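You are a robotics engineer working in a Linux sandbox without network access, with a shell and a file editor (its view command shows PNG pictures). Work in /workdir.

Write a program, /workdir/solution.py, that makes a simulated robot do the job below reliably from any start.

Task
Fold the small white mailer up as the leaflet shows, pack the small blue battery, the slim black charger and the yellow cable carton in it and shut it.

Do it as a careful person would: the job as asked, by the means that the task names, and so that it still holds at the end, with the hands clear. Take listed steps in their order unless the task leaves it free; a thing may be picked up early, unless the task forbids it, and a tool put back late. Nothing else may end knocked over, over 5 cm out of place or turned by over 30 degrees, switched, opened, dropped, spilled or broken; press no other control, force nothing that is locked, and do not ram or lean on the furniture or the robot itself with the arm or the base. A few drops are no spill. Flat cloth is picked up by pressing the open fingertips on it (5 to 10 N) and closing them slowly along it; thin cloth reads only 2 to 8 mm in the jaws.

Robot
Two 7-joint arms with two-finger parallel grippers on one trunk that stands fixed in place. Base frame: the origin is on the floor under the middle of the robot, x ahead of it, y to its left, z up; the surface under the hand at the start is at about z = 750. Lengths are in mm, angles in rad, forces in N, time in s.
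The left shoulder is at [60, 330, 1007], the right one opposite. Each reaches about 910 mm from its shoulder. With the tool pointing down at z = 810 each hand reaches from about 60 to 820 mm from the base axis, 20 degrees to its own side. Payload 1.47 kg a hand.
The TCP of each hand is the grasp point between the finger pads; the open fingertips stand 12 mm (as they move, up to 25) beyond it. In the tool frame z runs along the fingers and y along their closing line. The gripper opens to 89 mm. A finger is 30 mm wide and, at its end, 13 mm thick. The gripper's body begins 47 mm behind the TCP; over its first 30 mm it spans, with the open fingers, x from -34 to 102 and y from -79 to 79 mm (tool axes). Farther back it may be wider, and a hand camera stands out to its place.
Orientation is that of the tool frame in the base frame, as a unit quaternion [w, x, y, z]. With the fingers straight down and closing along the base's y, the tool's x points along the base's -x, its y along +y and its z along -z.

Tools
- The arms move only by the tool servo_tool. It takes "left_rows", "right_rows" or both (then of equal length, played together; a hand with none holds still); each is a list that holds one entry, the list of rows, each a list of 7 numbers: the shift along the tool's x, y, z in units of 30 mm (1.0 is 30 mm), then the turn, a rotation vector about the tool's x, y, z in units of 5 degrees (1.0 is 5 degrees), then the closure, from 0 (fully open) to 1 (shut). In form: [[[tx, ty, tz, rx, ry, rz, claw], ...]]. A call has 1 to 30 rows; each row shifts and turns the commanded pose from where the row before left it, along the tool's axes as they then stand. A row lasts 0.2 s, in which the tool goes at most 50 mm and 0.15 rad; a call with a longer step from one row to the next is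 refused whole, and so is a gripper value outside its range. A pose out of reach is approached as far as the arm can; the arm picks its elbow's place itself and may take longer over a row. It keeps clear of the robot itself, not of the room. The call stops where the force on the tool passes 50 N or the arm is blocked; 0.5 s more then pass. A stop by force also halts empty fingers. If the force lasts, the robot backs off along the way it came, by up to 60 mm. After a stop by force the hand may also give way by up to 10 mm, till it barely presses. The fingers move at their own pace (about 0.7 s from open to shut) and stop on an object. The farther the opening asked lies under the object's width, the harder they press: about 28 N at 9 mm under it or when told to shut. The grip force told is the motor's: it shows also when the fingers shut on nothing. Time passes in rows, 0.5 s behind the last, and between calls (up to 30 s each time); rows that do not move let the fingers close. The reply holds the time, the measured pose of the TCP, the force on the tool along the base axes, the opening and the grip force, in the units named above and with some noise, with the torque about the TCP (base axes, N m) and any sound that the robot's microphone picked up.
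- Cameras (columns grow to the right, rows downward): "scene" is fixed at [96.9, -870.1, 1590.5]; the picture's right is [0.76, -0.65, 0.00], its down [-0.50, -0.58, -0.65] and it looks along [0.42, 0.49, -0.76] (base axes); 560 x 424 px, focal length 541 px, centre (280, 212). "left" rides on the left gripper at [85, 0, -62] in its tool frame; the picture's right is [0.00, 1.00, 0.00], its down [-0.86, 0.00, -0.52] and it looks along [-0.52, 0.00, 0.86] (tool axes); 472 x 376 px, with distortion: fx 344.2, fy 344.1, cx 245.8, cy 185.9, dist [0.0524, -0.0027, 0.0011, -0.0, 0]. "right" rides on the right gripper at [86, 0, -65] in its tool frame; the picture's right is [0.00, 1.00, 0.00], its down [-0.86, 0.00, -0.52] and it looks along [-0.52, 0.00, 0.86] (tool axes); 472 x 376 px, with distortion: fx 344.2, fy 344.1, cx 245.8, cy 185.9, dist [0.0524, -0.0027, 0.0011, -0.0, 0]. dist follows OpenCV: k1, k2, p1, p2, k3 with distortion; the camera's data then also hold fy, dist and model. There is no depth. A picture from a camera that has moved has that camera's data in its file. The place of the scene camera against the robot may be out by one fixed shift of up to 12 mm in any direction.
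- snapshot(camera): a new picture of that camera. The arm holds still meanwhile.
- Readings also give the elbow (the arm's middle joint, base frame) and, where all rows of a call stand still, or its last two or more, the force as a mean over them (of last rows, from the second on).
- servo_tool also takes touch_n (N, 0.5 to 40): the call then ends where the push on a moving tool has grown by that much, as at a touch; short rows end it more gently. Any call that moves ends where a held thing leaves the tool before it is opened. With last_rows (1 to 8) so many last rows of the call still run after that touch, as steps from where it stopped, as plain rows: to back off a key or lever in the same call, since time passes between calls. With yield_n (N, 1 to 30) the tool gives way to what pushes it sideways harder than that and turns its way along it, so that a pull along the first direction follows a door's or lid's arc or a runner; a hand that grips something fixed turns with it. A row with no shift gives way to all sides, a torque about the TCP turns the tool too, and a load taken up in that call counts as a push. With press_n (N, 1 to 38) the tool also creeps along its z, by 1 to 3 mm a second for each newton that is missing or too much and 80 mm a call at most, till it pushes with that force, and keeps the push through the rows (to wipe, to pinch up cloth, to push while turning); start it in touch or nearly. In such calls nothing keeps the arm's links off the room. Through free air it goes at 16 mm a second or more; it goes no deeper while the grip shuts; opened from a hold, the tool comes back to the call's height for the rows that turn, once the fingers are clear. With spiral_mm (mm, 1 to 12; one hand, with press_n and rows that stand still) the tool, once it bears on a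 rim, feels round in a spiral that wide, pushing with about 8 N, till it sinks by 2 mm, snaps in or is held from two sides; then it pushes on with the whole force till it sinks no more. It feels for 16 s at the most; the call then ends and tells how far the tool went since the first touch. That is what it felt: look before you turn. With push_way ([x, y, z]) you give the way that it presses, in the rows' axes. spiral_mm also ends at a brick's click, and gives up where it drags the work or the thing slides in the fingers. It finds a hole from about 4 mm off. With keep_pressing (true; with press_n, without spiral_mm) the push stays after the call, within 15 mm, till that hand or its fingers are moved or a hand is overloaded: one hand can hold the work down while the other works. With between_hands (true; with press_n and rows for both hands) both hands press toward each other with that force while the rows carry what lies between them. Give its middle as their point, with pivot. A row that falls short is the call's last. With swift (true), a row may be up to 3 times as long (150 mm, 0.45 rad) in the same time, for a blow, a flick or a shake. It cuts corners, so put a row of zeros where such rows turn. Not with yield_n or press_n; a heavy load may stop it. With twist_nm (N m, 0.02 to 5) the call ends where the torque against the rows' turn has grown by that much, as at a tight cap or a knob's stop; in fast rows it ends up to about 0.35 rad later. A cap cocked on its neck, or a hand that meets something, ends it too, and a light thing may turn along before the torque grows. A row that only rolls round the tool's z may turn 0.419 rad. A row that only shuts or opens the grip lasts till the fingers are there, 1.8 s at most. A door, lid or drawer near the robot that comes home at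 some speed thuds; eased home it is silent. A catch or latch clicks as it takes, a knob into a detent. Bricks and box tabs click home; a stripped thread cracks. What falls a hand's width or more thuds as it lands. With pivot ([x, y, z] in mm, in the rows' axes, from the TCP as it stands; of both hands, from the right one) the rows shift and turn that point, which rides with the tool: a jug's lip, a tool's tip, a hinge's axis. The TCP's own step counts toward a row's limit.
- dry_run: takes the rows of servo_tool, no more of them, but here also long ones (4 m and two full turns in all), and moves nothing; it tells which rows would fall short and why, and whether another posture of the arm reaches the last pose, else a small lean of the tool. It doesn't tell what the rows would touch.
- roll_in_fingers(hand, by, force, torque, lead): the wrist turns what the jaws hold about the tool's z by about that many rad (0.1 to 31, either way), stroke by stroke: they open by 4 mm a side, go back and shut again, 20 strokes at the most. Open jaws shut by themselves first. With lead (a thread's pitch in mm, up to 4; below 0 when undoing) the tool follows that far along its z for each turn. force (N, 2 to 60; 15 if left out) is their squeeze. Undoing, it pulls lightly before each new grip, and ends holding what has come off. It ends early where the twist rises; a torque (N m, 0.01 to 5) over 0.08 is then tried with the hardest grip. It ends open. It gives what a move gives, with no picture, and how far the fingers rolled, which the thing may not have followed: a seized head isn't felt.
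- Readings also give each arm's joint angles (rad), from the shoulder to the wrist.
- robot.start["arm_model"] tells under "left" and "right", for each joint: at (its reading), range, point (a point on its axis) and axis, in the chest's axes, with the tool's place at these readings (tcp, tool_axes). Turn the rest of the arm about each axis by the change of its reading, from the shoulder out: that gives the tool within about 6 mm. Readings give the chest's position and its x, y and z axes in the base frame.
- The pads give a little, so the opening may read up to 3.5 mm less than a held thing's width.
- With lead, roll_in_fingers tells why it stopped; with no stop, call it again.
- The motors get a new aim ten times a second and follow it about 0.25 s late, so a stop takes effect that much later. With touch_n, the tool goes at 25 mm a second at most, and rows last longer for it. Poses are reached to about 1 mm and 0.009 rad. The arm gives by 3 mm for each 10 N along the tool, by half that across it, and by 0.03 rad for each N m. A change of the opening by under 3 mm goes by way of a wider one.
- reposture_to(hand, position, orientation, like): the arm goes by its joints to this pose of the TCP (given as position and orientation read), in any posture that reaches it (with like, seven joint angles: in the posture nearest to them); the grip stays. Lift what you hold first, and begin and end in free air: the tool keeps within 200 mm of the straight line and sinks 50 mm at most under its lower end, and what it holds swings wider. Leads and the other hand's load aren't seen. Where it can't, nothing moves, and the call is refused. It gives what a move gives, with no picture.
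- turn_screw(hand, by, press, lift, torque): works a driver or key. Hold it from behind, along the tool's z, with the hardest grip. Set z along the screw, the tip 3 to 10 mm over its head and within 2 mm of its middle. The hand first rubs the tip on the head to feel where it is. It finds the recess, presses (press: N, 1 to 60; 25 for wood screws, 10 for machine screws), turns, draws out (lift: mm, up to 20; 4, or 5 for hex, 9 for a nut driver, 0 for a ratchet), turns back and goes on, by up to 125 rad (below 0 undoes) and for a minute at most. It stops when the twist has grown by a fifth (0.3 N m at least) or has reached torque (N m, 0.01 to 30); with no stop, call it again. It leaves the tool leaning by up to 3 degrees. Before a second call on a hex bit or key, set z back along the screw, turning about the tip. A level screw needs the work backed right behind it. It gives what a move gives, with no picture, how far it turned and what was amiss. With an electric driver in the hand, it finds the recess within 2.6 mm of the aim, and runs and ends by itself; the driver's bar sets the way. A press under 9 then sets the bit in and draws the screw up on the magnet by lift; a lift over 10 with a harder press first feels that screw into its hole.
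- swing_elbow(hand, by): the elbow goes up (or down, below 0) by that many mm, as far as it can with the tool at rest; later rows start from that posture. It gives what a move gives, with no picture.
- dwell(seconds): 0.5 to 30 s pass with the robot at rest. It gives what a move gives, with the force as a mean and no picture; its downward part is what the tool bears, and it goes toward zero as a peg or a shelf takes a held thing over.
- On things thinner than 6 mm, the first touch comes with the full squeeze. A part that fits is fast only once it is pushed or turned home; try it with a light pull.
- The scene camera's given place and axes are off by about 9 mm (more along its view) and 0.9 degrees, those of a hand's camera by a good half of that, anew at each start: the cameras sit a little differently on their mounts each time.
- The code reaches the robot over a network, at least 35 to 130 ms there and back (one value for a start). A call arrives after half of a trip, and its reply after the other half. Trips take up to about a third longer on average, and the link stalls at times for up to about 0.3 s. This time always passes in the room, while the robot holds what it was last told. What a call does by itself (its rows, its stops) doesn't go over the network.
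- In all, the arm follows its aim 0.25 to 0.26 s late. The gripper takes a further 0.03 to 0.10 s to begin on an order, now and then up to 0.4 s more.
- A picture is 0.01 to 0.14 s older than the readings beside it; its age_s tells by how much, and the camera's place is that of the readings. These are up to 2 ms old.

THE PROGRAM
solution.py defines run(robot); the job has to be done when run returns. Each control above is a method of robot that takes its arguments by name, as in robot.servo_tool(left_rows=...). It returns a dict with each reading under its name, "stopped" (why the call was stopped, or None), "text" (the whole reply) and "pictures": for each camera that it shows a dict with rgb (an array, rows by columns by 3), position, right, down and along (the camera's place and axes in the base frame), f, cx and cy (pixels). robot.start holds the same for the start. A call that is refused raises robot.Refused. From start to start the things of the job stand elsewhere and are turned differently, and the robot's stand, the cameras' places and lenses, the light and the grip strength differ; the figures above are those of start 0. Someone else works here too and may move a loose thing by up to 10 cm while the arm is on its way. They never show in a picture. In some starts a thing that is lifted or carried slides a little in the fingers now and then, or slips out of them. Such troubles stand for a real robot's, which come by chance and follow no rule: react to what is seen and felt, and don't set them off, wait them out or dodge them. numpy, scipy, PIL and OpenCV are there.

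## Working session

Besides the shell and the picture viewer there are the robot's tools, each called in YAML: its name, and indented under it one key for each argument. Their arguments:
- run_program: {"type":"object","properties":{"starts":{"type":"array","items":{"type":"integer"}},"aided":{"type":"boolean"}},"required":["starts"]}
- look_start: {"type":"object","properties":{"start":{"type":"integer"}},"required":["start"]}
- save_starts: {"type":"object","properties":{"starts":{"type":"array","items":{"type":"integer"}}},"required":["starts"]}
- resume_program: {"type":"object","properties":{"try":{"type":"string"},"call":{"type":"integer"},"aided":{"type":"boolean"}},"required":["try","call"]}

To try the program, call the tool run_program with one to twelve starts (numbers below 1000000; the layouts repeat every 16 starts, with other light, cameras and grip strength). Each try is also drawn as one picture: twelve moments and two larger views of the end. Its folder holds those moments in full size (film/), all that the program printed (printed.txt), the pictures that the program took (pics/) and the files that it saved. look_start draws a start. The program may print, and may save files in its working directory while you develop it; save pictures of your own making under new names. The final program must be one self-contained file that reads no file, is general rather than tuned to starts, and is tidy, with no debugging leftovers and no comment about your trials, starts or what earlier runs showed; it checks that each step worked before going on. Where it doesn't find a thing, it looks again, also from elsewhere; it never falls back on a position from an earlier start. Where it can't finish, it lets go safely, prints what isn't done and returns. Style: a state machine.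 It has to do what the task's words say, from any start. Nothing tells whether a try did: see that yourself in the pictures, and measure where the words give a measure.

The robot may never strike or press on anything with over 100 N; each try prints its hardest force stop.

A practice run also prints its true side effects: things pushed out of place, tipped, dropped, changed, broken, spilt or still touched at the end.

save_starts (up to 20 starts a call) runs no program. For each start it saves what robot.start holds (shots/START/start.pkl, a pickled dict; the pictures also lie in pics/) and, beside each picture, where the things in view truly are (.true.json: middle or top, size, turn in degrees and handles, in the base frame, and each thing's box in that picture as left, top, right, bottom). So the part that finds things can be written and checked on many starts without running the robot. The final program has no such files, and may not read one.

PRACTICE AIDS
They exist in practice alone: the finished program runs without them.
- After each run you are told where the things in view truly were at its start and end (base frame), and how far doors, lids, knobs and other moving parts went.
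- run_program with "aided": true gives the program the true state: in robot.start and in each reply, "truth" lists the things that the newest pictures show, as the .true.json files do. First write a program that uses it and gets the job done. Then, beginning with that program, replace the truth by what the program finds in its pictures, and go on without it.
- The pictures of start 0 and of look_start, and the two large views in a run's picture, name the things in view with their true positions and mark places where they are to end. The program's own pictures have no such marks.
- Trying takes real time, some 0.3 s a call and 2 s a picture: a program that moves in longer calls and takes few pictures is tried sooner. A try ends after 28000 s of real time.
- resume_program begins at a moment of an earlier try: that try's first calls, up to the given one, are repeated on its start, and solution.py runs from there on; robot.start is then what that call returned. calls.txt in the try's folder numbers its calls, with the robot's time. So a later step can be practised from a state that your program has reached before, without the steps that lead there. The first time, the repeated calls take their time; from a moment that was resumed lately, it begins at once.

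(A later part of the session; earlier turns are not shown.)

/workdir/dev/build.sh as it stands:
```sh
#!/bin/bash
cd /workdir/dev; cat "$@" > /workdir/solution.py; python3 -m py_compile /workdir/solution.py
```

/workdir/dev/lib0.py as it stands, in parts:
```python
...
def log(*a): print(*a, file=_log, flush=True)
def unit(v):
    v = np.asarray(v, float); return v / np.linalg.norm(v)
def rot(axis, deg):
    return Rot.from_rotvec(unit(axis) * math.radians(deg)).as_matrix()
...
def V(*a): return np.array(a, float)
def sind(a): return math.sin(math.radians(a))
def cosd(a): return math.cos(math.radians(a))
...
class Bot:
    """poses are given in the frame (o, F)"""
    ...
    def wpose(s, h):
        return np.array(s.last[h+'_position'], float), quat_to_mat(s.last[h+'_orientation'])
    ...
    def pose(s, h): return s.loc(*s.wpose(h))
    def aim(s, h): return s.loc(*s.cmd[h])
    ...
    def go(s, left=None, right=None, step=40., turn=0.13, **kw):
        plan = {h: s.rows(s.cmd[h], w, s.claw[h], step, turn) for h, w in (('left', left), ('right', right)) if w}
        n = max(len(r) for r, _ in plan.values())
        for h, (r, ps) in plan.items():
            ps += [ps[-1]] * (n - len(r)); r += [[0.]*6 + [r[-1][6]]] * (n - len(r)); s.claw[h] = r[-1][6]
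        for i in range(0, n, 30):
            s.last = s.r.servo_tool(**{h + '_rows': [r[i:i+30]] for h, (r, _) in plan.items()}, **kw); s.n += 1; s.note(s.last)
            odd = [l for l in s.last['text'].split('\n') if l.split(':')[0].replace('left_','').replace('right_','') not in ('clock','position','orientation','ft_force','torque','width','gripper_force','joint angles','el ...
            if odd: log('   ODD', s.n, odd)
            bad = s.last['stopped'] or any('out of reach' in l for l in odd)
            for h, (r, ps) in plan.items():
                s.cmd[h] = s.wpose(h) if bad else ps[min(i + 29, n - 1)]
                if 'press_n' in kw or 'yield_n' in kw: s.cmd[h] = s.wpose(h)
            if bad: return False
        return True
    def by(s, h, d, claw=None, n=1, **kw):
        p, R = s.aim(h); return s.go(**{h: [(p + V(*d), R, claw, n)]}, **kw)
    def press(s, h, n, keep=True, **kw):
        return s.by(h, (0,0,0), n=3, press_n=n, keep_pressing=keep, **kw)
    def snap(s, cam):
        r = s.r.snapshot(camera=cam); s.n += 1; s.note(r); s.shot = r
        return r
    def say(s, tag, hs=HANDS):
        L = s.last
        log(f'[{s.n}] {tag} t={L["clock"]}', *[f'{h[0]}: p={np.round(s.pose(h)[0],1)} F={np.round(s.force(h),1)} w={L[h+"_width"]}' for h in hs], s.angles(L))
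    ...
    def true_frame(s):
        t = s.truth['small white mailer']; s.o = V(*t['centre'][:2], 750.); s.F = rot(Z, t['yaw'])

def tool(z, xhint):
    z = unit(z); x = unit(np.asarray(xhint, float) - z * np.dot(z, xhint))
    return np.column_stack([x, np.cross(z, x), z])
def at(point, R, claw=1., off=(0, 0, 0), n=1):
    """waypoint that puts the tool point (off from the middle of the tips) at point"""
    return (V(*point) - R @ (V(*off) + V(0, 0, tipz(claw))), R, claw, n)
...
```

run_program:
  starts: [8]

```text
start 8: the program ran to its end; ended at 152 s after 145 calls; force stops 0; side effects: none; picture: runs/007_start8/film.png
truly, at the start (base frame, mm): small white mailer middle [484.0, 35.0, 751.0], turned -89.0 degrees; small blue battery middle [651.0, 280.0, 759.0], turned -34.0 degrees; small white mailer inside top [488.0, 35.0, 753.0], turned -89.0 degrees; slim black charger middle [575.0, -246.0, 758.0], turned 107.0 degrees; yellow cable carton middle [587.0, -321.0, 758.0], turned -111.0 degrees; small white mailer left front ear middle [401.0, 141.0, 751.0], turned to -0.0 degrees (shut 90.0, open 0.0); small white mailer left outer wall middle [482.0, 155.0, 751.0], turned to -0.0 degrees (shut 90.0, open 0.0); small white mailer left wall top middle [482.0, 190.0, 751.0], turned to -0.0 degrees (shut 90.0, open 0.0); small white mailer left inner wall middle [481.0, 224.0, 751.0], turned to 0.0 degrees (shut 90.0, open 0.0); small white mailer front wall middle [401.0, 34.0, 751.0], turned to 0.0 degrees (shut 90.0, open 0.0); small white mailer left back ear middle [564.0, 143.0, 751.0], turned to 0.0 degrees (shut 90.0, open 0.0); small white mailer right inner wall middle [486.0, -154.0, 751.0], turned to 0.0 degrees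 (shut 90.0, open 0.0); small white mailer right wall top middle [485.0, -120.0, 751.0], turned to -0.0 degrees (shut 90.0, open 0.0); small white mailer back wall middle [567.0, 36.0, 751.0], turned to -0.0 degrees (shut 90.0, open 0.0); small white mailer right front ear middle [403.0, -74.0, 751.0], turned to -0.0 degrees (shut 90.0, open 0.0); small white mailer right outer wall middle [485.0, -85.0, 751.0], turned to -0.0 degrees (shut 90.0, open 0.0)
truly, at the end (base frame, mm): small white mailer middle [484.0, 35.0, 751.0], turned -89.0 degrees; small blue battery middle [651.0, 280.0, 759.0], turned -34.0 degrees; small white mailer inside top [488.0, 35.0, 753.0], turned -89.0 degrees; slim black charger middle [575.0, -246.0, 758.0], turned 107.0 degrees; yellow cable carton middle [587.0, -321.0, 758.0], turned -111.0 degrees; small white mailer right inner wall middle [486.0, -154.0, 751.0], turned to 0.0 degrees (shut 90.0, open 0.0); small white mailer right wall top middle [485.0, -120.0, 751.0], turned to -0.0 degrees (shut 90.0, open 0.0); small white mailer right outer wall middle [485.0, -85.0, 751.0], turned to -0.0 degrees (shut 90.0, open 0.0); small white mailer right front ear middle [403.0, -74.0, 751.0], turned to -0.0 degrees (shut 90.0, open 0.0); small white mailer right back ear middle [566.0, -72.0, 751.0], turned to 0.0 degrees (shut 90.0, open 0.0); small white mailer front wall middle [401.0, 34.0, 751.0], turned to 0.0 degrees (shut 90.0, open 0.0); small white mailer right lid wing middle [649.0, -63.0, 751.0], turned to 0.0 degrees (shut 90.0, open 0.0); small white mailer back wall middle [567.0, 36.0, 751.0], turned to -0.0 degrees (shut 90.0, open 0.0); small white mailer left front ear middle [401.0, 141.0, 751.0], turned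 to -0.0 degrees (shut 90.0, open 0.0); small white mailer left outer wall middle [482.0, 155.0, 751.0], turned to -0.0 degrees (shut 90.0, open 0.0); small white mailer left wall top middle [482.0, 190.0, 751.0], turned to -0.0 degrees (shut 90.0, open 0.0)
truly, parts that move: small white mailer left front ear turns from 90 (shut) to 0 (open) degrees: -0 at the start, -0 to -0 on the way, -0 at the end; small white mailer left outer wall turns from 90 (shut) to 0 (open) degrees: -0 at the start, -0 to -0 on the way, -0 at the end; small white mailer left wall top turns from 90 (shut) to 0 (open) degrees: -0 at the start, -0 to -0 on the way, -0 at the end; small white mailer left inner wall turns from 90 (shut) to 0 (open) degrees: 0 at the start, 0 to 0 on the way, 0 at the end; small white mailer front wall turns from 90 (shut) to 0 (open) degrees: 0 at the start, 0 to 0 on the way, 0 at the end; small white mailer left back ear turns from 90 (shut) to 0 (open) degrees: 0 at the start, 0 to 0 on the way, 0 at the end; small white mailer right inner wall turns from 90 (shut) to 0 (open) degrees: 0 at the start, 0 to 0 on the way, 0 at the end; small white mailer right wall top turns from 90 (shut) to 0 (open) degrees: -0 at the start, -0 to -0 on the way, -0 at the end
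```

```bash
cd /workdir/runs; cat $(ls -d * | tail -1)/log.txt
```

```text
0.1 1 {} mean [-0.25  0.29 -0.52  0.75 -0.75 -2.  ] sd [0.64 0.43 0.7  0.97 0.97 0.  ] dsd [0.57 0.41 0.43 1.54 1.36 0.  ]
     z [-1.6 -1.1 -1.1 -1.2 -1.1 -1.3 -1.3 -0.2 -0.2 -0.3 -0.2 -0.2  0.7  0.6
 -0.1  0.3]
0.3 1 {} mean [ 0.01 -0.07  0.42  1.12 -0.37 -2.  ] sd [0.25 0.51 0.47 0.99 0.78 0.  ] dsd [0.29 0.39 0.44 1.71 1.15 0.  ]
     z [ 0.5  0.2  0.5  0.2  0.5  0.2  0.6  1.3  1.5  0.8 -0.  -0.2  0.1 -0.2
  0.1  0.7]
0.6 1 {} mean [-0.24  0.28 -0.02  1.   -0.37 -2.  ] sd [0.39 0.5  0.48 1.   0.78 0.  ] dsd [0.38 0.56 0.65 1.86 1.15 0.  ]
     z [ 0.3 -0.2 -0.8 -0.   0.6 -0.3  0.3 -0.3  0.3  0.8  0.6 -0.  -0.7 -0.
 -0.8 -0.1]
1 1 {} mean [-0.63  0.34  0.02  1.   -0.37 -2.  ] sd [0.36 0.62 0.54 1.   0.78 0.  ] dsd [0.33 0.53 0.8  1.54 1.26 0.  ]
     z [-0.7 -0.7 -0.5  0.2 -0.4 -0.3  0.9 -0.2  0.8 -0.2  1.  -0.  -0.1 -0.2
  0.8 -0. ]
3 1 {} mean [-0.59 -0.19 -0.43  0.75 -1.   -2.  ] sd [0.45 0.42 0.33 0.97 1.   0.  ] dsd [0.52 0.43 0.41 1.71 2.   0.  ]
     z [-0.7 -0.4 -0.7  0.1 -0.  -0.6 -0.8 -0.   0.1 -0.2 -0.9 -0.8 -0.7 -0.5
 -0.3 -0.4]
10 1 {} mean [ 0.69 -0.08  0.16  1.   -1.   -2.  ] sd [0.55 0.43 0.87 1.   1.   0.  ] dsd [0.64 0.55 0.73 2.   2.   0.  ]
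     z [ 0.3 -0.1 -1.  -0.5 -0.1  0.1  1.7  2.   1.3  1.1 -0.5 -0.1 -0.7 -0.3
 -0.1 -0.6]
3 10 {} mean [-0.29  0.29 -0.14  1.25 -0.62 -2.  ] sd [0.41 0.46 0.52 0.97 0.93 0.  ] dsd [0.65 0.71 0.83 1.36 1.54 0.  ]
     z [-0.8  0.1  0.9 -0.1 -1.2  0.7 -0.4 -0.5  0.4 -0.1 -0.1 -0.  -0.6 -0.3
 -0.4  0.1]
3 3 {'touch_n': 5} mean [-0.26 -0.06 -0.08  1.   -1.   -2.12] sd [0.61 0.56 0.64 1.   1.   0.48] dsd [0.93 0.72 0.75 2.   2.   0.73]
     z [-1.6 -0.5 -0.3 -0.5 -0.1  0.9 -0.5  0.1 -0.4  0.3 -0.1  1.   0.5  0.7
 -0.5 -0.3]
30 1 {} mean [ 0.58 -0.59 -0.37  1.   -1.5  -1.5 ] sd [1.27 0.92 1.5  1.   2.06 1.12] dsd [0.85 1.13 1.26 1.86 3.86 1.61]
     z [-1.7 -0.8 -0.1  0.2  1.   0.1 -1.7 -3.5 -1.2 -2.7 -1.1 -0.1  1.7  1.6
  0.9  1.5]
```

```bash
cd /workdir/dev && python3 - <<'E'
s=open('lib0.py').read()
s=s.replace("""                if 'press_n' in kw""","""                if not bad and 'press_n' not in kw and 'yield_n' not in kw and np.linalg.norm(s.last[h+'_ft_force']) < 2.5:
                    d = np.linalg.norm(ps[min(i + 29, n - 1)][0] - ps[i][0]); g = min(0.7, 0.1 + d / 150)
                    p, R = s.wpose(h); q, S = s.cmd[h]
                    s.cmd[h] = (q + g * (p - q), Rot.from_rotvec(0.5 * Rot.from_matrix(R @ S.T).as_rotvec()).as_matrix() @ S)
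                if 'press_n' in kw""")
s=s.replace("    def snap(s","""    def way(s, h, d): return [float(x) for x in s.aim(h)[1].T @ unit(d)]
    def snap(s""")
open('lib0.py','w').write(s)
E
cat > e3.py <<'E'
def run(robot):
    b = Bot(robot); b.true_frame(); r=['right']
    D = tool(-Z, -Y)
    RL = tool((sind(35), 0, -cosd(35)), -Y)
    b.go(left=[at((-60, 10, 60), RL)], right=[at((45, -135, 60), D)])
    b.go(left=[at((-60, 10, 16), RL)], right=[at((45, -134, 6), D)])
    b.by('left', (0,0,-15), step=2, touch_n=3); b.say('l touch')
    b.press('left', 20, push_way=b.way('left', -Z)); b.say('l press')
    b.go(right=[at((45, -134, 0.7), D)]); b.say('low', r)
    b.by('right', (0,0,0), n=5, press_n=5, push_way=b.way('right', Y)); b.say('r edge')
    for i in range(4):
        b.by('right', (0,0,5), n=5, press_n=4, push_way=b.way('right', Y)); b.say('r up', r)
        if b.pose('right')[0][1] > -115: break
    b.snap('scene')
    p1 = at((45,-51.7-15,45), D)[0]
    for d in (-20, 0, 10, 20, 30, 40, 50):
        b.go(right=[(p1 + V(0, d, 0), D), (p1 + V(0, d, 0), D, None, 4)], step=10); b.say(f'push {d}', r)
        b.go(right=[(p1 + V(0, -50, 0), D), (p1 + V(0, -50, 0), D, None, 4)], step=20); b.say(f'  back', r)
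    b.snap('scene')
    b.last = robot.dwell(seconds=10); b.say('10 s',r)
    b.last = robot.dwell(seconds=30); b.say('40 s',r)
E
./build.sh lib0.py e3.py
```

```text
(no output)
```

run_program:
  starts: [8]
  aided: true

```text
start 8: the program ran to its end; ended at 93 s after 28 calls; force stops 0; side effects: spares mailer is still touched; picture: runs/008_start8/film.png
truly, at the start (base frame, mm): small white mailer middle [484.0, 35.0, 751.0], turned -89.0 degrees; small blue battery middle [651.0, 280.0, 759.0], turned -34.0 degrees; small white mailer inside top [488.0, 35.0, 753.0], turned -89.0 degrees; slim black charger middle [575.0, -246.0, 758.0], turned 107.0 degrees; yellow cable carton middle [587.0, -321.0, 758.0], turned -111.0 degrees; small white mailer left front ear middle [401.0, 141.0, 751.0], turned to -0.0 degrees (shut 90.0, open 0.0); small white mailer left outer wall middle [482.0, 155.0, 751.0], turned to -0.0 degrees (shut 90.0, open 0.0); small white mailer left wall top middle [482.0, 190.0, 751.0], turned to -0.0 degrees (shut 90.0, open 0.0); small white mailer left inner wall middle [481.0, 224.0, 751.0], turned to 0.0 degrees (shut 90.0, open 0.0); small white mailer front wall middle [401.0, 34.0, 751.0], turned to 0.0 degrees (shut 90.0, open 0.0); small white mailer left back ear middle [564.0, 143.0, 751.0], turned to 0.0 degrees (shut 90.0, open 0.0); small white mailer right inner wall middle [486.0, -154.0, 751.0], turned to 0.0 degrees (shut 90.0, open 0.0); small white mailer right wall top middle [485.0, -120.0, 751.0], turned to -0.0 degrees (shut 90.0, open 0.0); small white mailer back wall middle [567.0, 36.0, 751.0], turned to -0.0 degrees (shut 90.0, open 0.0); small white mailer right front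 ear middle [403.0, -74.0, 751.0], turned to -0.0 degrees (shut 90.0, open 0.0); small white mailer right outer wall middle [485.0, -85.0, 751.0], turned to -0.0 degrees (shut 90.0, open 0.0)
truly, at the end (base frame, mm): small white mailer middle [486.0, 34.0, 751.0], turned -89.0 degrees; small blue battery middle [651.0, 280.0, 759.0], turned -34.0 degrees; small white mailer inside top [490.0, 34.0, 753.0], turned -89.0 degrees; slim black charger middle [575.0, -246.0, 758.0], turned 107.0 degrees; yellow cable carton middle [587.0, -321.0, 758.0], turned -111.0 degrees; small white mailer left outer wall middle [483.0, 154.0, 752.0], turned to 0.1 degrees (shut 90.0, open 0.0); small white mailer left back ear middle [565.0, 143.0, 752.0], turned to 0.0 degrees (shut 90.0, open 0.0); small white mailer left wall top middle [482.0, 189.0, 752.0], turned to -0.0 degrees (shut 90.0, open 0.0); small white mailer front wall middle [403.0, 32.0, 752.0], turned to 0.4 degrees (shut 90.0, open 0.0); small white mailer right front ear middle [407.0, -75.0, 752.0], turned to -0.0 degrees (shut 90.0, open 0.0); small white mailer left front ear middle [402.0, 140.0, 752.0], turned to 0.0 degrees (shut 90.0, open 0.0); small white mailer back wall middle [569.0, 36.0, 751.0], turned to 0.0 degrees (shut 90.0, open 0.0); small white mailer left inner wall middle [482.0, 223.0, 752.0], turned to -0.0 degrees (shut 90.0, open 0.0); small white mailer right outer wall middle [488.0, -86.0, 751.0], turned to -0.0 degrees (shut 90.0, open 0.0); small white mailer left lid wing middle [648.0, 138.0, 752.0], turned to 0.0 degrees (shut 90.0, open 0.0); small white mailer lid middle [650.0, 38.0, 752.0], turned to -0.0 degrees (shut 90.0, open 0.0)
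truly, parts that move: small white mailer left front ear turns from 90 (shut) to 0 (open) degrees: -0 at the start, -0 to -0 on the way, 0 at the end; small white mailer left outer wall turns from 90 (shut) to 0 (open) degrees: -0 at the start, -0 to 0.1 on the way, 0.1 at the end; small white mailer left wall top turns from 90 (shut) to 0 (open) degrees: -0 at the start, -0 to -0 on the way, -0 at the end; small white mailer left inner wall turns from 90 (shut) to 0 (open) degrees: 0 at the start, 0 to 0 on the way, -0 at the end; small white mailer front wall turns from 90 (shut) to 0 (open) degrees: 0 at the start, 0 to 5 on the way, 0.4 at the end; small white mailer left back ear turns from 90 (shut) to 0 (open) degrees: 0 at the start, 0 to 0 on the way, 0 at the end; small white mailer right inner wall turns from 90 (shut) to 0 (open) degrees: 0 at the start, 0 to 0 on the way, 0 at the end; small white mailer right wall top turns from 90 (shut) to 0 (open) degrees: -0 at the start, -0 to -0 on the way, -0 at the end
```

```bash
cd /workdir/runs; cat $(ls -d * | tail -1)/log.txt
```

```text
[3] l touch t=6.4 l: p=[-75.   10.6  27.5] F=[0.1 0.1 0.9] w=0.0 r: p=[  44.3 -135.8   28.3] F=[ 0.3  0.6 -0.6] w=0.0  M=[-0. -1.  1.] y-89 t0
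[4] l press t=7.5 l: p=[-74.7  10.4  25.9] F=[-3.2 -4.  14.9] w=0.0 r: p=[  44.3 -136.    28.4] F=[-0.  -0.1 -0.3] w=0.0  M=[-0. -1.  1.] y-89 t0
[5] low t=8.3 r: p=[  44.3 -136.2   24.5] F=[ 0.8 -1.4  3.9] w=0.0  M=[-0. -1.  1.] y-89 t0
[6] r edge t=9.9 l: p=[-74.6  10.5  25.9] F=[-4.5 -5.6 19.9] w=0.0 r: p=[  44.1 -132.    24.3] F=[ 0.4 -1.7  3. ] w=0.0  M=[0. 0. 1.] y-89 t0
[7] r up t=11.5 r: p=[  45.  -128.6   26.8] F=[ 1.5 -3.   0.1] w=0.0 fw=2 M=[1. 1. 1.] y-89 t0
[8] r up t=13.1 r: p=[  45.2 -127.3   32.3] F=[ 1.1 -4.1 -1.8] w=0.0 fw=5 M=[1. 1. 1.] y-89 t0
[9] r up t=14.7 r: p=[  44.3 -121.9   38.5] F=[ 0.1 -0.5 -0.3] w=0.0  M=[1. 1. 1.] y-89 t0
[10] r up t=16.2 r: p=[  44.1 -113.3   42.8] F=[ 0.2 -0.1 -0.9] w=0.0  M=[1. 1. 1.] y-89 t0
[12] push -20 t=18.5 r: p=[ 45.3 -85.7  71.5] F=[-0.   0.1  0.1] w=0.0  M=[1. 2. 1.] y-89 t0
[13]   back t=20.3 r: p=[  43.6 -117.    69.8] F=[-0.  -0.1 -0. ] w=0.0  M=[1. 2. 1.] y-89 t0
[14] push 0 t=22.9 r: p=[ 44.9 -68.5  69.5] F=[-0.3 -0.1  0.1] w=0.0  M=[1. 2. 1.] y-89 t0
[15]   back t=24.9 r: p=[  44.  -117.2   68.5] F=[ 0.1 -0.3 -0.2] w=0.0  M=[1. 2. 1.] y-89 t0
[16] push 10 t=27.6 r: p=[ 44.5 -56.3  69.6] F=[-0.1  0.2 -0.1] w=0.0  M=[1. 2. 1.] y-89 t0
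[17]   back t=29.8 r: p=[  45.3 -116.9   70.1] F=[-0.1 -0.4 -0.3] w=0.0  M=[1. 2. 1.] y-89 t0
[18] push 20 t=32.8 r: p=[ 44.6 -45.5  69.9] F=[-0.1  0.1 -0.1] w=0.0  M=[1. 2. 1.] y-89 t0
[19]   back t=35.0 r: p=[  45.5 -116.6   68.5] F=[ 0.1  0.1 -0.1] w=0.0  M=[1. 2. 1.] y-89 t0
[20] push 30 t=38.0 r: p=[ 44.7 -38.5  67.4] F=[-0. -0. -0.] w=0.0  M=[1. 2. 1.] y-89 t0
[21]   back t=40.1 r: p=[  43.9 -117.2   71.8] F=[ 0.  -0.3 -0. ] w=0.0  M=[1. 2. 1.] y-89 t0
[22] push 40 t=43.5 r: p=[ 46.6 -25.8  68.8] F=[-0.1  0.3 -0. ] w=0.0  M=[1. 2. 1.] y-89 t0
[23]   back t=45.9 r: p=[  44.1 -115.9   70.9] F=[-0.  -0.2  0. ] w=0.0  M=[1. 2. 1.] y-89 t0
[24] push 50 t=49.3 r: p=[ 45.  -16.9  70.2] F=[-0.1  0.1 -0.1] w=0.0  M=[1. 2. 1.] y-89 t0
[25]   back t=51.7 r: p=[  45.7 -116.    68.7] F=[ 0.2 -0.3  0.2] w=0.0  M=[1. 2. 1.] y-89 t0
[26] 10 s t=62.3 r: p=[  45.7 -116.    68.7] F=[-0.1  0.  -0. ] w=0.0  M=[1. 2. 1.] y-89 t0
[26] 40 s t=92.9 r: p=[  45.7 -116.    68.7] F=[0. 0. 0.] w=0.0  M=[1. 2. 1.] y-89 t0
```

```bash
cd /workdir/dev && cat > e3.py <<'E'
def run(robot):
    b = Bot(robot); b.true_frame(); r=['right']
    D = tool(-Z, -Y)
    RL = tool((sind(35), 0, -cosd(35)), -Y)
    b.go(left=[at((-40, 20, 60), RL)], right=[at((30, -135, 60), D)])
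    b.go(left=[at((-40, 20, 16), RL)], right=[at((30, -134, 6), D)])
    b.by('left', (0,0,-15), step=2, touch_n=3); b.say('l touch')
    b.press('left', 32, push_way=b.way('left', -Z)); b.say('l press')
    for N in (7, 10, 14):
        b.go(right=[at((30, -133, 60), D), at((30, -133, 6), D)])
        b.go(right=[at((30, -132, 0.7), D)]); b.say('low', r)
        b.by('right', (0,0,0), n=8, press_n=N, push_way=b.way('right', Y)); b.say('r edge')
        for i in range(6):
            p, R = b.aim('right')
            b.go(right=[(p+V(0,0,5),R,None,2),(p+V(0,0,5),R,None,2)], press_n=N, push_way=b.way('right', Y)); b.say('r up', r)
            if b.pose('right')[0][1] > -115: break
        if b.truth['small white mailer front wall']['now'] > 20: break
    b.snap('scene')
    p1 = at((30,-51.7-15,45), D)[0]
    for d in (-20, 0, 10, 20, 30, 40, 50):
        b.go(right=[(p1 + V(0, d, 0), D), (p1 + V(0, d, 0), D, None, 4)], step=10); b.say(f'push {d}', r)
        b.go(right=[(p1 + V(0, -45, 0), D), (p1 + V(0, -45, 0), D, None, 4)], step=20); b.say(f'  back', r)
    b.snap('scene')
    b.last = robot.dwell(seconds=10); b.say('10 s',r)
    b.last = robot.dwell(seconds=30); b.say('40 s',r)
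E
./build.sh lib0.py e3.py
```

```text
(no output)
```

run_program:
  starts: [8]
  aided: true

```text
start 8: the program ran to its end; ended at 116 s after 45 calls; force stops 0; side effects: spares mailer is still touched; picture: runs/009_start8/film.png
truly, at the start (base frame, mm): small white mailer middle [484.0, 35.0, 751.0], turned -89.0 degrees; small blue battery middle [651.0, 280.0, 759.0], turned -34.0 degrees; small white mailer inside top [488.0, 35.0, 753.0], turned -89.0 degrees; slim black charger middle [575.0, -246.0, 758.0], turned 107.0 degrees; yellow cable carton middle [587.0, -321.0, 758.0], turned -111.0 degrees; small white mailer left front ear middle [401.0, 141.0, 751.0], turned to -0.0 degrees (shut 90.0, open 0.0); small white mailer left outer wall middle [482.0, 155.0, 751.0], turned to -0.0 degrees (shut 90.0, open 0.0); small white mailer left wall top middle [482.0, 190.0, 751.0], turned to -0.0 degrees (shut 90.0, open 0.0); small white mailer left inner wall middle [481.0, 224.0, 751.0], turned to 0.0 degrees (shut 90.0, open 0.0); small white mailer front wall middle [401.0, 34.0, 751.0], turned to 0.0 degrees (shut 90.0, open 0.0); small white mailer left back ear middle [564.0, 143.0, 751.0], turned to 0.0 degrees (shut 90.0, open 0.0); small white mailer right inner wall middle [486.0, -154.0, 751.0], turned to 0.0 degrees (shut 90.0, open 0.0); small white mailer right wall top middle [485.0, -120.0, 751.0], turned to -0.0 degrees (shut 90.0, open 0.0); small white mailer back wall middle [567.0, 36.0, 751.0], turned to -0.0 degrees (shut 90.0, open 0.0); small white mailer right front ear middle [403.0, -74.0, 751.0], turned to -0.0 degrees (shut 90.0, open 0.0); small white mailer right outer wall middle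 [485.0, -85.0, 751.0], turned to -0.0 degrees (shut 90.0, open 0.0)
truly, at the end (base frame, mm): small white mailer middle [496.0, 32.0, 751.0], turned -85.0 degrees; small blue battery middle [651.0, 280.0, 759.0], turned -34.0 degrees; small white mailer inside top [500.0, 32.0, 753.0], turned -85.0 degrees; slim black charger middle [575.0, -246.0, 758.0], turned 107.0 degrees; yellow cable carton middle [587.0, -321.0, 758.0], turned -111.0 degrees; small white mailer left outer wall middle [485.0, 151.0, 752.0], turned to 0.1 degrees (shut 90.0, open 0.0); small white mailer front wall middle [414.0, 25.0, 754.0], turned to 3.9 degrees (shut 90.0, open 0.0); small white mailer left back ear middle [568.0, 146.0, 752.0], turned to 0.1 degrees (shut 90.0, open 0.0); small white mailer back wall middle [579.0, 39.0, 752.0], turned to 0.1 degrees (shut 90.0, open 0.0); small white mailer left wall top middle [482.0, 186.0, 752.0], turned to -0.0 degrees (shut 90.0, open 0.0); small white mailer left front ear middle [405.0, 132.0, 754.0], turned to 0.0 degrees (shut 90.0, open 0.0); small white mailer right front ear middle [424.0, -82.0, 754.0], turned to 0.0 degrees (shut 90.0, open 0.0); small white mailer left inner wall middle [479.0, 220.0, 752.0], turned to -0.0 degrees (shut 90.0, open 0.0); small white mailer left lid wing middle [651.0, 146.0, 752.0], turned to 0.0 degrees (shut 90.0, open 0.0); small white mailer lid middle [660.0, 46.0, 752.0], turned to -0.2 degrees (shut 90.0, open 0.0); small white mailer right outer wall middle [506.0, -88.0, 752.0], turned to 0.5 degrees (shut 90.0, open 0.0)
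truly, parts that move: small white mailer left front ear turns from 90 (shut) to 0 (open) degrees: -0 at the start, -0 to -0 on the way, 0 at the end; small white mailer left outer wall turns from 90 (shut) to 0 (open) degrees: -0 at the start, -0 to 0.1 on the way, 0.1 at the end; small white mailer left wall top turns from 90 (shut) to 0 (open) degrees: -0 at the start, -0 to -0 on the way, -0 at the end; small white mailer left inner wall turns from 90 (shut) to 0 (open) degrees: 0 at the start, 0 to 0 on the way, -0 at the end; small white mailer front wall turns from 90 (shut) to 0 (open) degrees: 0 at the start, 0 to 20 on the way, 3.9 at the end; small white mailer left back ear turns from 90 (shut) to 0 (open) degrees: 0 at the start, 0 to 0.1 on the way, 0.1 at the end; small white mailer right inner wall turns from 90 (shut) to 0 (open) degrees: 0 at the start, 0 to 0 on the way, 0 at the end; small white mailer right wall top turns from 90 (shut) to 0 (open) degrees: -0 at the start, -0.1 to -0 on the way, -0.1 at the end
```

```bash
cd /workdir/runs; cat $(ls -d * | tail -1)/log.txt
```

```text
[3] l touch t=6.4 l: p=[-55.4  21.1  27.6] F=[0.2 1.  0.4] w=0.0 r: p=[  30.1 -135.4   28.3] F=[ 0.3  0.6 -0.6] w=0.0  M=[0. 0. 1.] y-89 t0
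[4] l press t=7.6 l: p=[-54.8  21.2  25.4] F=[-5.1 -5.  18.8] w=0.0 r: p=[  30.  -135.8   28.6] F=[ 0.  -0.1  0.1] w=0.0  M=[ 1. -0.  1.] y-89 t0
[6] low t=9.9 r: p=[  30.4 -132.4   25. ] F=[ 0.7  0.7 -0.1] w=0.0  M=[ 1. -0.  1.] y-89 t0
[7] r edge t=12.1 l: p=[-54.6  22.3  25.1] F=[-7.1 -7.1 31.7] w=0.0 r: p=[  31.1 -128.3   24.4] F=[ 1.5 -5.4  2.1] w=0.0  M=[1. 1. 1.] y-89 t0
[8] r up t=13.4 r: p=[  31.8 -126.7   28.4] F=[ 1.5 -5.3 -0.9] w=0.0 fw=3 M=[2. 2. 1.] y-89 t0
[9] r up t=14.8 r: p=[  32.4 -125.5   32.9] F=[ 1.6 -5.5 -1.4] w=0.0 fw=8 M=[2. 3. 1.] y-89 t0
[10] r up t=16.2 r: p=[  32.1 -124.4   38. ] F=[ 0.9 -5.6 -1.5] w=0.0 fw=10 M=[2. 3. 1.] y-88 t0
[11] r up t=17.6 r: p=[  30.5 -114.6   45. ] F=[-0.2  0.1  0.1] w=0.0  M=[2. 3. 1.] y-88 t0
[13] low t=19.7 r: p=[  29.2 -132.3   24.8] F=[-0.3  0.6  0.3] w=0.0  M=[2. 3. 1.] y-88 t0
[14] r edge t=21.9 l: p=[-53.7  23.8  25.3] F=[-4.7 -3.2 30. ] w=0.0 r: p=[  29.5 -125.6   25.2] F=[ 2.1 -7.4  3.2] w=0.0  M=[2. 3. 1.] y-88 t0
[15] r up t=23.3 r: p=[  30.3 -124.2   28.1] F=[ 1.7 -8.5 -0.3] w=0.0 fw=2 M=[2. 4. 1.] y-88 t0
[16] r up t=24.7 r: p=[  30.7 -123.2   32.3] F=[ 2.9 -8.9 -0. ] w=0.0 fw=6 M=[3. 5. 1.] y-88 t0
[17] r up t=26.1 r: p=[  30.8 -122.2   37. ] F=[ 2.5 -9.3 -0.6] w=0.0 fw=11 M=[3. 5. 1.] y-88 t0
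[18] r up t=27.4 r: p=[  31.  -120.4   42. ] F=[ 2.3 -8.9 -1.5] w=0.0 fw=15 M=[3. 5. 1.] y-88 t0
[19] r up t=28.8 r: p=[  28.7 -108.9   50.7] F=[0.4 0.1 0. ] w=0.0  M=[3. 5. 1.] y-88 t0
[21] low t=31.0 r: p=[  29.5 -130.8   25.2] F=[-0.  -0.2  0.5] w=0.0  M=[3. 5. 1.] y-88 t0
[22] r edge t=33.2 l: p=[-53.3  25.4  25.1] F=[-3.3 -0.7 30.3] w=0.0 r: p=[  29.7 -122.5   24.6] F=[  2.4 -11.1   4.8] w=0.0  M=[3. 6. 1.] y-88 t0
[23] r up t=34.5 r: p=[  31.1 -120.4   26.5] F=[  2.2 -11.5   0.2] w=0.0 fw=2 M=[3. 8. 1.] y-87 t0
[24] r up t=35.9 r: p=[  31.6 -119.1   31.1] F=[  3.6 -13.1   0.1] w=0.0 fw=6 M=[3. 8. 1.] y-87 t0
[25] r up t=37.3 r: p=[  31.8 -117.7   36. ] F=[  3.5 -12.4  -0.3] w=0.0 fw=10 M=[3. 9. 1.] y-86 t0
[26] r up t=38.7 r: p=[  32.5 -115.8   41. ] F=[  3.8 -12.3  -0.6] w=0.0 fw=15 M=[3. 9. 1.] y-86 t0
[27] r up t=40.1 r: p=[  32.3 -114.1   46.4] F=[  4.8 -11.8  -0. ] w=0.0 fw=20 M=[ 3. 10.  1.] y-86 t0
[29] push -20 t=42.4 r: p=[ 28.3 -78.9  73.9] F=[ 0.3 -0.   0. ] w=0.0 fw=4 M=[ 3. 12.  1.] y-85 t0
[30]   back t=44.1 r: p=[  28.  -104.9   71.7] F=[-0.1 -0.3  0.1] w=0.0 fw=4 M=[ 3. 12.  1.] y-85 t0
[31] push 0 t=46.5 r: p=[ 30.  -61.3  71.1] F=[ 0.1  0.2 -0.1] w=0.0 fw=4 M=[ 3. 12.  1.] y-85 t0
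[32]   back t=48.5 r: p=[  28.8 -108.6   71.4] F=[ 0.1 -0.2 -0.1] w=0.0 fw=4 M=[ 3. 12.  1.] y-85 t0
[33] push 10 t=51.1 r: p=[ 28.4 -55.1  70.1] F=[-0.   0.1 -0.1] w=0.0 fw=4 M=[ 3. 12.  1.] y-85 t0
[34]   back t=53.1 r: p=[  29.3 -109.    69.6] F=[-0.  -0.1  0.1] w=0.0 fw=4 M=[ 3. 12.  1.] y-85 t0
[35] push 20 t=55.9 r: p=[ 30.2 -47.4  71.3] F=[ 0.4  0.1 -0.1] w=0.0 fw=4 M=[ 3. 12.  1.] y-85 t0
[36]   back t=58.0 r: p=[  28.8 -110.4   70.3] F=[-0.1 -0.3  0.2] w=0.0 fw=4 M=[ 3. 12.  1.] y-85 t0
[37] push 30 t=61.0 r: p=[ 30.4 -36.5  70.2] F=[ 0.  -0.   0.2] w=0.0 fw=4 M=[ 3. 12.  1.] y-85 t0
[38]   back t=63.2 r: p=[  30.2 -111.    70. ] F=[-0.2 -0.2 -0.1] w=0.0 fw=4 M=[ 3. 12.  1.] y-85 t0
[39] push 40 t=66.4 r: p=[ 28.8 -27.2  68.1] F=[0.1 0.  0.2] w=0.0 fw=4 M=[ 3. 12.  1.] y-85 t0
[40]   back t=68.8 r: p=[  29.6 -111.9   70.8] F=[ 0.  -0.   0.2] w=0.0 fw=4 M=[ 3. 12.  1.] y-85 t0
[41] push 50 t=72.1 r: p=[ 30.8 -18.2  68.2] F=[-0.1  0.3 -0. ] w=0.0 fw=4 M=[ 3. 12.  1.] y-85 t0
[42]   back t=74.5 r: p=[  30.  -110.4   71. ] F=[-0.1 -0.1 -0.2] w=0.0 fw=4 M=[ 3. 12.  1.] y-85 t0
[43] 10 s t=85.2 r: p=[  30.  -110.3   71. ] F=[0.1 0.1 0. ] w=0.0 fw=4 M=[ 3. 12.  1.] y-85 t0
[43] 40 s t=115.7 r: p=[  30.  -110.4   71. ] F=[-0.  0.  0.] w=0.0 fw=4 M=[ 3. 12.  1.] y-85 t0
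```

```bash
cd /workdir/dev && cat > e3.py <<'E'
def run(robot):
    b = Bot(robot); b.true_frame(); r=['right']
    D = tool(-Z, -Y)
    P = rot(X, 4) @ tool(-Z, X)      # tool y = -v?
    log(P)
    s = np.sign(P[1,1]); off = (0, -s*44.45, 0)
    RL = tool((sind(35), 0, -cosd(35)), -Y)
    b.go(left=[at((-60, 20, 60), RL)], right=[at((35, -125, 60), P, 0, off)])
    b.go(left=[at((-60, 20, 16), RL)], right=[at((35, -120, 6), P, 0, off)])
    b.by('left', (0,0,-15), step=2, touch_n=3); b.say('l touch')
    b.press('left', 32, push_way=b.way('left', -Z)); b.say('l press')
    for N in (5, 8, 12):
        b.go(right=[at((35, -120, 20), P, 0, off), at((35, -119, 6), P, 0, off)])
        b.go(right=[at((35, -117, 1), P, 0, off)]); b.say('low', r)
        b.by('right', (0,0,0), n=6, press_n=N, push_way=b.way('right', Y)); b.say('r edge')
        p, R = b.aim('right')
        b.go(right=[(p+V(0,62.7*(1-cosd(a)),62.7*sind(a)),R) for a in (5,12,20,28,36,40,40)], press_n=N, push_way=b.way('right', Y)); b.say('r up', r)
        if b.truth['small white mailer front wall']['now'] > 30: break
    b.snap('scene')
    b.go(right=[at((35, -140, 100), P, 0, off)]); b.say('free', r)
    b.go(right=[at((30, -140, 100), D), at((30, -140, 25), D), at((30, -110, 25), D)])
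    p1 = at((30,-51.7-15,45), D)[0]
    for d in (-20, 0, 10, 20, 30, 40, 50):
        b.go(right=[(p1 + V(0, d, 0), D), (p1 + V(0, d, 0), D, None, 6)], step=10); b.say(f'push {d}', r)
        b.go(right=[(p1 + V(0, -45, 0), D), (p1 + V(0, -45, 0), D, None, 4)], step=20); b.say(f'  back', r)
    b.snap('scene')
    b.last = robot.dwell(seconds=10); b.say('10 s',r)
    b.last = robot.dwell(seconds=30); b.say('40 s',r)
E
./build.sh lib0.py e3.py
```

```text
(no output)
```

run_program:
  starts: [8]
  aided: true

```text
start 8: the program ran to its end; ended at 102 s after 36 calls; force stops 0; side effects: spares mailer is still touched; picture: runs/010_start8/film.png
truly, at the start (base frame, mm): small white mailer middle [484.0, 35.0, 751.0], turned -89.0 degrees; small blue battery middle [651.0, 280.0, 759.0], turned -34.0 degrees; small white mailer inside top [488.0, 35.0, 753.0], turned -89.0 degrees; slim black charger middle [575.0, -246.0, 758.0], turned 107.0 degrees; yellow cable carton middle [587.0, -321.0, 758.0], turned -111.0 degrees; small white mailer left front ear middle [401.0, 141.0, 751.0], turned to -0.0 degrees (shut 90.0, open 0.0); small white mailer left outer wall middle [482.0, 155.0, 751.0], turned to -0.0 degrees (shut 90.0, open 0.0); small white mailer left wall top middle [482.0, 190.0, 751.0], turned to -0.0 degrees (shut 90.0, open 0.0); small white mailer left inner wall middle [481.0, 224.0, 751.0], turned to 0.0 degrees (shut 90.0, open 0.0); small white mailer front wall middle [401.0, 34.0, 751.0], turned to 0.0 degrees (shut 90.0, open 0.0); small white mailer left back ear middle [564.0, 143.0, 751.0], turned to 0.0 degrees (shut 90.0, open 0.0); small white mailer right inner wall middle [486.0, -154.0,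 751.0], turned to 0.0 degrees (shut 90.0, open 0.0); small white mailer right wall top middle [485.0, -120.0, 751.0], turned to -0.0 degrees (shut 90.0, open 0.0); small white mailer back wall middle [567.0, 36.0, 751.0], turned to -0.0 degrees (shut 90.0, open 0.0); small white mailer right front ear middle [403.0, -74.0, 751.0], turned to -0.0 degrees (shut 90.0, open 0.0); small white mailer right outer wall middle [485.0, -85.0, 751.0], turned to -0.0 degrees (shut 90.0, open 0.0)
truly, at the end (base frame, mm): small white mailer middle [485.0, 34.0, 751.0], turned -90.0 degrees; small blue battery middle [651.0, 280.0, 759.0], turned -34.0 degrees; small white mailer inside top [489.0, 34.0, 753.0], turned -90.0 degrees; slim black charger middle [575.0, -246.0, 758.0], turned 107.0 degrees; yellow cable carton middle [587.0, -321.0, 758.0], turned -111.0 degrees; small white mailer left outer wall middle [484.0, 154.0, 752.0], turned to 0.1 degrees (shut 90.0, open 0.0); small white mailer left back ear middle [566.0, 142.0, 752.0], turned to 0.1 degrees (shut 90.0, open 0.0); small white mailer front wall middle [403.0, 33.0, 752.0], turned to 0.0 degrees (shut 90.0, open 0.0); small white mailer left wall top middle [484.0, 189.0, 752.0], turned to -0.0 degrees (shut 90.0, open 0.0); small white mailer back wall middle [568.0, 34.0, 751.0], turned to 0.0 degrees (shut 90.0, open 0.0); small white mailer right front ear middle [405.0, -74.0, 752.0], turned to -0.0 degrees (shut 90.0, open 0.0); small white mailer left front ear middle [403.0, 141.0, 752.0], turned to 0.0 degrees (shut 90.0, open 0.0); small white mailer left inner wall middle [484.0, 222.0, 752.0], turned to -0.0 degrees (shut 90.0, open 0.0); small white mailer left lid wing middle [649.0,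 135.0, 752.0], turned to 0.0 degrees (shut 90.0, open 0.0); small white mailer right outer wall middle [486.0, -86.0, 752.0], turned to -0.0 degrees (shut 90.0, open 0.0); small white mailer lid middle [650.0, 35.0, 752.0], turned to -0.0 degrees (shut 90.0, open 0.0)
truly, parts that move: small white mailer left front ear turns from 90 (shut) to 0 (open) degrees: -0 at the start, -0 to -0 on the way, 0 at the end; small white mailer left outer wall turns from 90 (shut) to 0 (open) degrees: -0 at the start, -0 to 0.1 on the way, 0.1 at the end; small white mailer left wall top turns from 90 (shut) to 0 (open) degrees: -0 at the start, -0 to -0 on the way, -0 at the end; small white mailer left inner wall turns from 90 (shut) to 0 (open) degrees: 0 at the start, 0 to 0 on the way, -0 at the end; small white mailer front wall turns from 90 (shut) to 0 (open) degrees: 0 at the start, 0 to 0 on the way, 0 at the end; small white mailer left back ear turns from 90 (shut) to 0 (open) degrees: 0 at the start, 0 to 0.1 on the way, 0.1 at the end; small white mailer right inner wall turns from 90 (shut) to 0 (open) degrees: 0 at the start, 0 to 0 on the way, 0 at the end; small white mailer right wall top turns from 90 (shut) to 0 (open) degrees: -0 at the start, -0 to -0 on the way, -0 at the end
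```

```bash
cd /workdir/runs; cat $(ls -d * | tail -1)/log.txt
```

```text
[[ 1.          0.          0.        ]
 [ 0.         -0.99756405  0.06975647]
 [ 0.         -0.06975647 -0.99756405]]
   ODD 2 ['right hand out of reach, approached as far as the arm can: row 1 (row 1: joint 7 at its end (1 is at the shoulder); short by 29.0 mm and 0.017 rad)']
[3] l touch t=7.8 l: p=[-75.   20.5  42.4] F=[-0.2  0.   0.5] w=0.0 r: p=[ 34.8 -85.1  75. ] F=[-0.4  0.5  0.2] w=88.7  M=[0. 0. 1.] y-89 t0
[4] l press t=9.0 l: p=[-74.7  20.7  27. ] F=[-0.  -0.   1.5] w=0.0 r: p=[ 34.8 -85.3  75.1] F=[-0.2  0.  -0.1] w=88.7  M=[0. 0. 1.] y-89 t0
   ODD 5 ['right hand out of reach, approached as far as the arm can: row 2 (row 2: joint 7 at its end (1 is at the shoulder); short by 19.0 mm and 0.017 rad)']
   ODD 6 ['right hand out of reach, approached as far as the arm can: row 1 (row 1: joint 7 at its end (1 is at the shoulder); short by 33.0 mm and 0.017 rad)']
[6] low t=11.0 r: p=[ 34.4 -80.8  49.5] F=[-0.2 -0.9  0. ] w=88.7  M=[0. 0. 1.] y-89 t0
   ODD 7 ['right hand out of reach, approached as far as the arm can: row 1 (row 1: joint 7 at its end (1 is at the shoulder); short by 0.0 mm and 0.0 rad)']
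[7] r edge t=11.8 l: p=[-74.8  20.8  25.2] F=[-5.4 -7.9 31.3] w=0.0 r: p=[ 35.5 -78.1  48.9] F=[-0.1 -0.3 -0.9] w=88.7  M=[0. 0. 1.] y-89 t0
   ODD 8 ['right hand out of reach, approached as far as the arm can: row 1 (row 1: joint 7 at its end (1 is at the shoulder); short by 5.0 mm and 0.0 rad)']
[8] r up t=12.6 r: p=[ 35.4 -78.   49. ] F=[0.4 0.1 0.6] w=88.7  M=[0. 0. 1.] y-89 t0
   ODD 9 ['right hand out of reach, approached as far as the arm can: row 1 (row 1: joint 7 at its end (1 is at the shoulder); short by 14.0 mm and 0.035 rad)']
   ODD 10 ['right hand out of reach, approached as far as the arm can: row 1 (row 1: joint 7 at its end (1 is at the shoulder); short by 29.0 mm and 0.035 rad)']
[10] low t=14.2 r: p=[ 36.  -76.7  45.2] F=[-0.5  0.5 -0.5] w=88.7  M=[0. 0. 1.] y-89 t0
   ODD 11 ['right hand out of reach, approached as far as the arm can: row 1 (row 1: joint 7 at its end (1 is at the shoulder); short by 0.0 mm and 0.0 rad)']
[11] r edge t=15.0 l: p=[-74.7  21.   25.2] F=[-5.3 -7.6 31.5] w=0.0 r: p=[ 36.9 -74.   45.1] F=[-0.3 -0.2 -1.1] w=88.7  M=[0. 0. 1.] y-89 t0
   ODD 12 ['right hand out of reach, approached as far as the arm can: row 1 (row 1: joint 7 at its end (1 is at the shoulder); short by 5.0 mm and 0.0 rad)']
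[12] r up t=15.8 r: p=[ 36.9 -74.1  45.1] F=[-0.5 -0.1  0.6] w=88.7  M=[0. 0. 1.] y-89 t0
   ODD 13 ['right hand out of reach, approached as far as the arm can: row 1 (row 1: joint 7 at its end (1 is at the shoulder); short by 11.0 mm and 0.052 rad)']
   ODD 14 ['right hand out of reach, approached as far as the arm can: row 1 (row 1: joint 7 at its end (1 is at the shoulder); short by 25.0 mm and 0.035 rad)']
[14] low t=17.3 r: p=[ 37.8 -73.3  40.5] F=[ 0.   0.8 -0.2] w=88.7  M=[0. 0. 1.] y-89 t0
   ODD 15 ['right hand out of reach, approached as far as the arm can: row 1 (row 1: joint 7 at its end (1 is at the shoulder); short by 0.0 mm and 0.0 rad)']
[15] r edge t=18.1 l: p=[-74.6  21.2  25.2] F=[-5.6 -8.7 31.1] w=0.0 r: p=[ 38.6 -69.8  41. ] F=[ 0.4 -0.2  0.3] w=88.7  M=[0. 0. 1.] y-89 t0
   ODD 16 ['right hand out of reach, approached as far as the arm can: row 1 (row 1: joint 7 at its end (1 is at the shoulder); short by 5.0 mm and 0.0 rad)']
[16] r up t=18.9 r: p=[ 38.5 -70.   40.9] F=[0. 0. 0.] w=88.7  M=[0. 0. 1.] y-89 t0
   ODD 18 ['right hand out of reach, approached as far as the arm can: row 1 (row 1: joint 7 at its end (1 is at the shoulder); short by 40.0 mm and 0.035 rad)']
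[18] free t=19.8 r: p=[ 38.5 -69.9  41. ] F=[-0.6 -0.8 -0.1] w=88.7  M=[0. 0. 1.] y-89 t0
[20] push -20 t=25.9 r: p=[ 29.6 -86.8  69.6] F=[-0.   0.1 -0.2] w=0.0  M=[ 1. -0.  1.] y-89 t0
[21]   back t=27.7 r: p=[  29.3 -111.5   70.3] F=[ 0.2 -0.1  0.1] w=0.0  M=[ 1. -0.  1.] y-89 t0
[22] push 0 t=30.5 r: p=[ 29.4 -67.2  70.3] F=[-0.1  0.1 -0.1] w=0.0  M=[ 1. -0.  1.] y-89 t0
[23]   back t=32.5 r: p=[  29.5 -109.9   69.6] F=[-0.1  0.1  0.2] w=0.0  M=[ 1. -0.  1.] y-89 t0
[24] push 10 t=35.5 r: p=[ 30.1 -56.8  69.8] F=[ 0.  -0.  -0.1] w=0.0  M=[ 1. -0.  1.] y-89 t0
[25]   back t=37.5 r: p=[  29.1 -110.    71.4] F=[ 0.  -0.  -0.1] w=0.0  M=[ 1. -0.  1.] y-89 t0
[26] push 20 t=40.6 r: p=[ 30.5 -47.2  68.8] F=[-0.1 -0.1  0. ] w=0.0  M=[ 1. -0.  1.] y-89 t0
[27]   back t=42.8 r: p=[  29.6 -110.9   69.8] F=[-0.1 -0.4  0.1] w=0.0  M=[1. 1. 1.] y-89 t0
[28] push 30 t=46.2 r: p=[ 28.8 -38.2  68.1] F=[ 0.1 -0.2  0. ] w=0.0  M=[1. 1. 1.] y-89 t0
[29]   back t=48.4 r: p=[  28.3 -112.1   70.3] F=[ 0.4 -0.4 -0.1] w=0.0  M=[1. 1. 1.] y-90 t0
[30] push 40 t=52.0 r: p=[ 31.4 -26.   69.3] F=[-0.1  0.1 -0.2] w=0.0  M=[1. 1. 1.] y-90 t0
[31]   back t=54.4 r: p=[  30.3 -111.1   70.1] F=[-0.3 -0.2 -0.1] w=0.0  M=[1. 1. 1.] y-90 t0
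[32] push 50 t=58.1 r: p=[ 31.2 -15.6  68.6] F=[-0.1  0.2  0. ] w=0.0  M=[1. 1. 1.] y-90 t0
[33]   back t=60.5 r: p=[  29.4 -110.1   68.2] F=[-0.   0.1 -0.1] w=0.0  M=[1. 1. 1.] y-90 t0
[34] 10 s t=71.2 r: p=[  29.5 -110.    68.2] F=[-0.1 -0.   0. ] w=0.0  M=[1. 1. 1.] y-90 t0
[34] 40 s t=101.8 r: p=[  29.5 -110.    68.2] F=[ 0.1  0.  -0. ] w=0.0  M=[1. 1. 1.] y-90 t0
```

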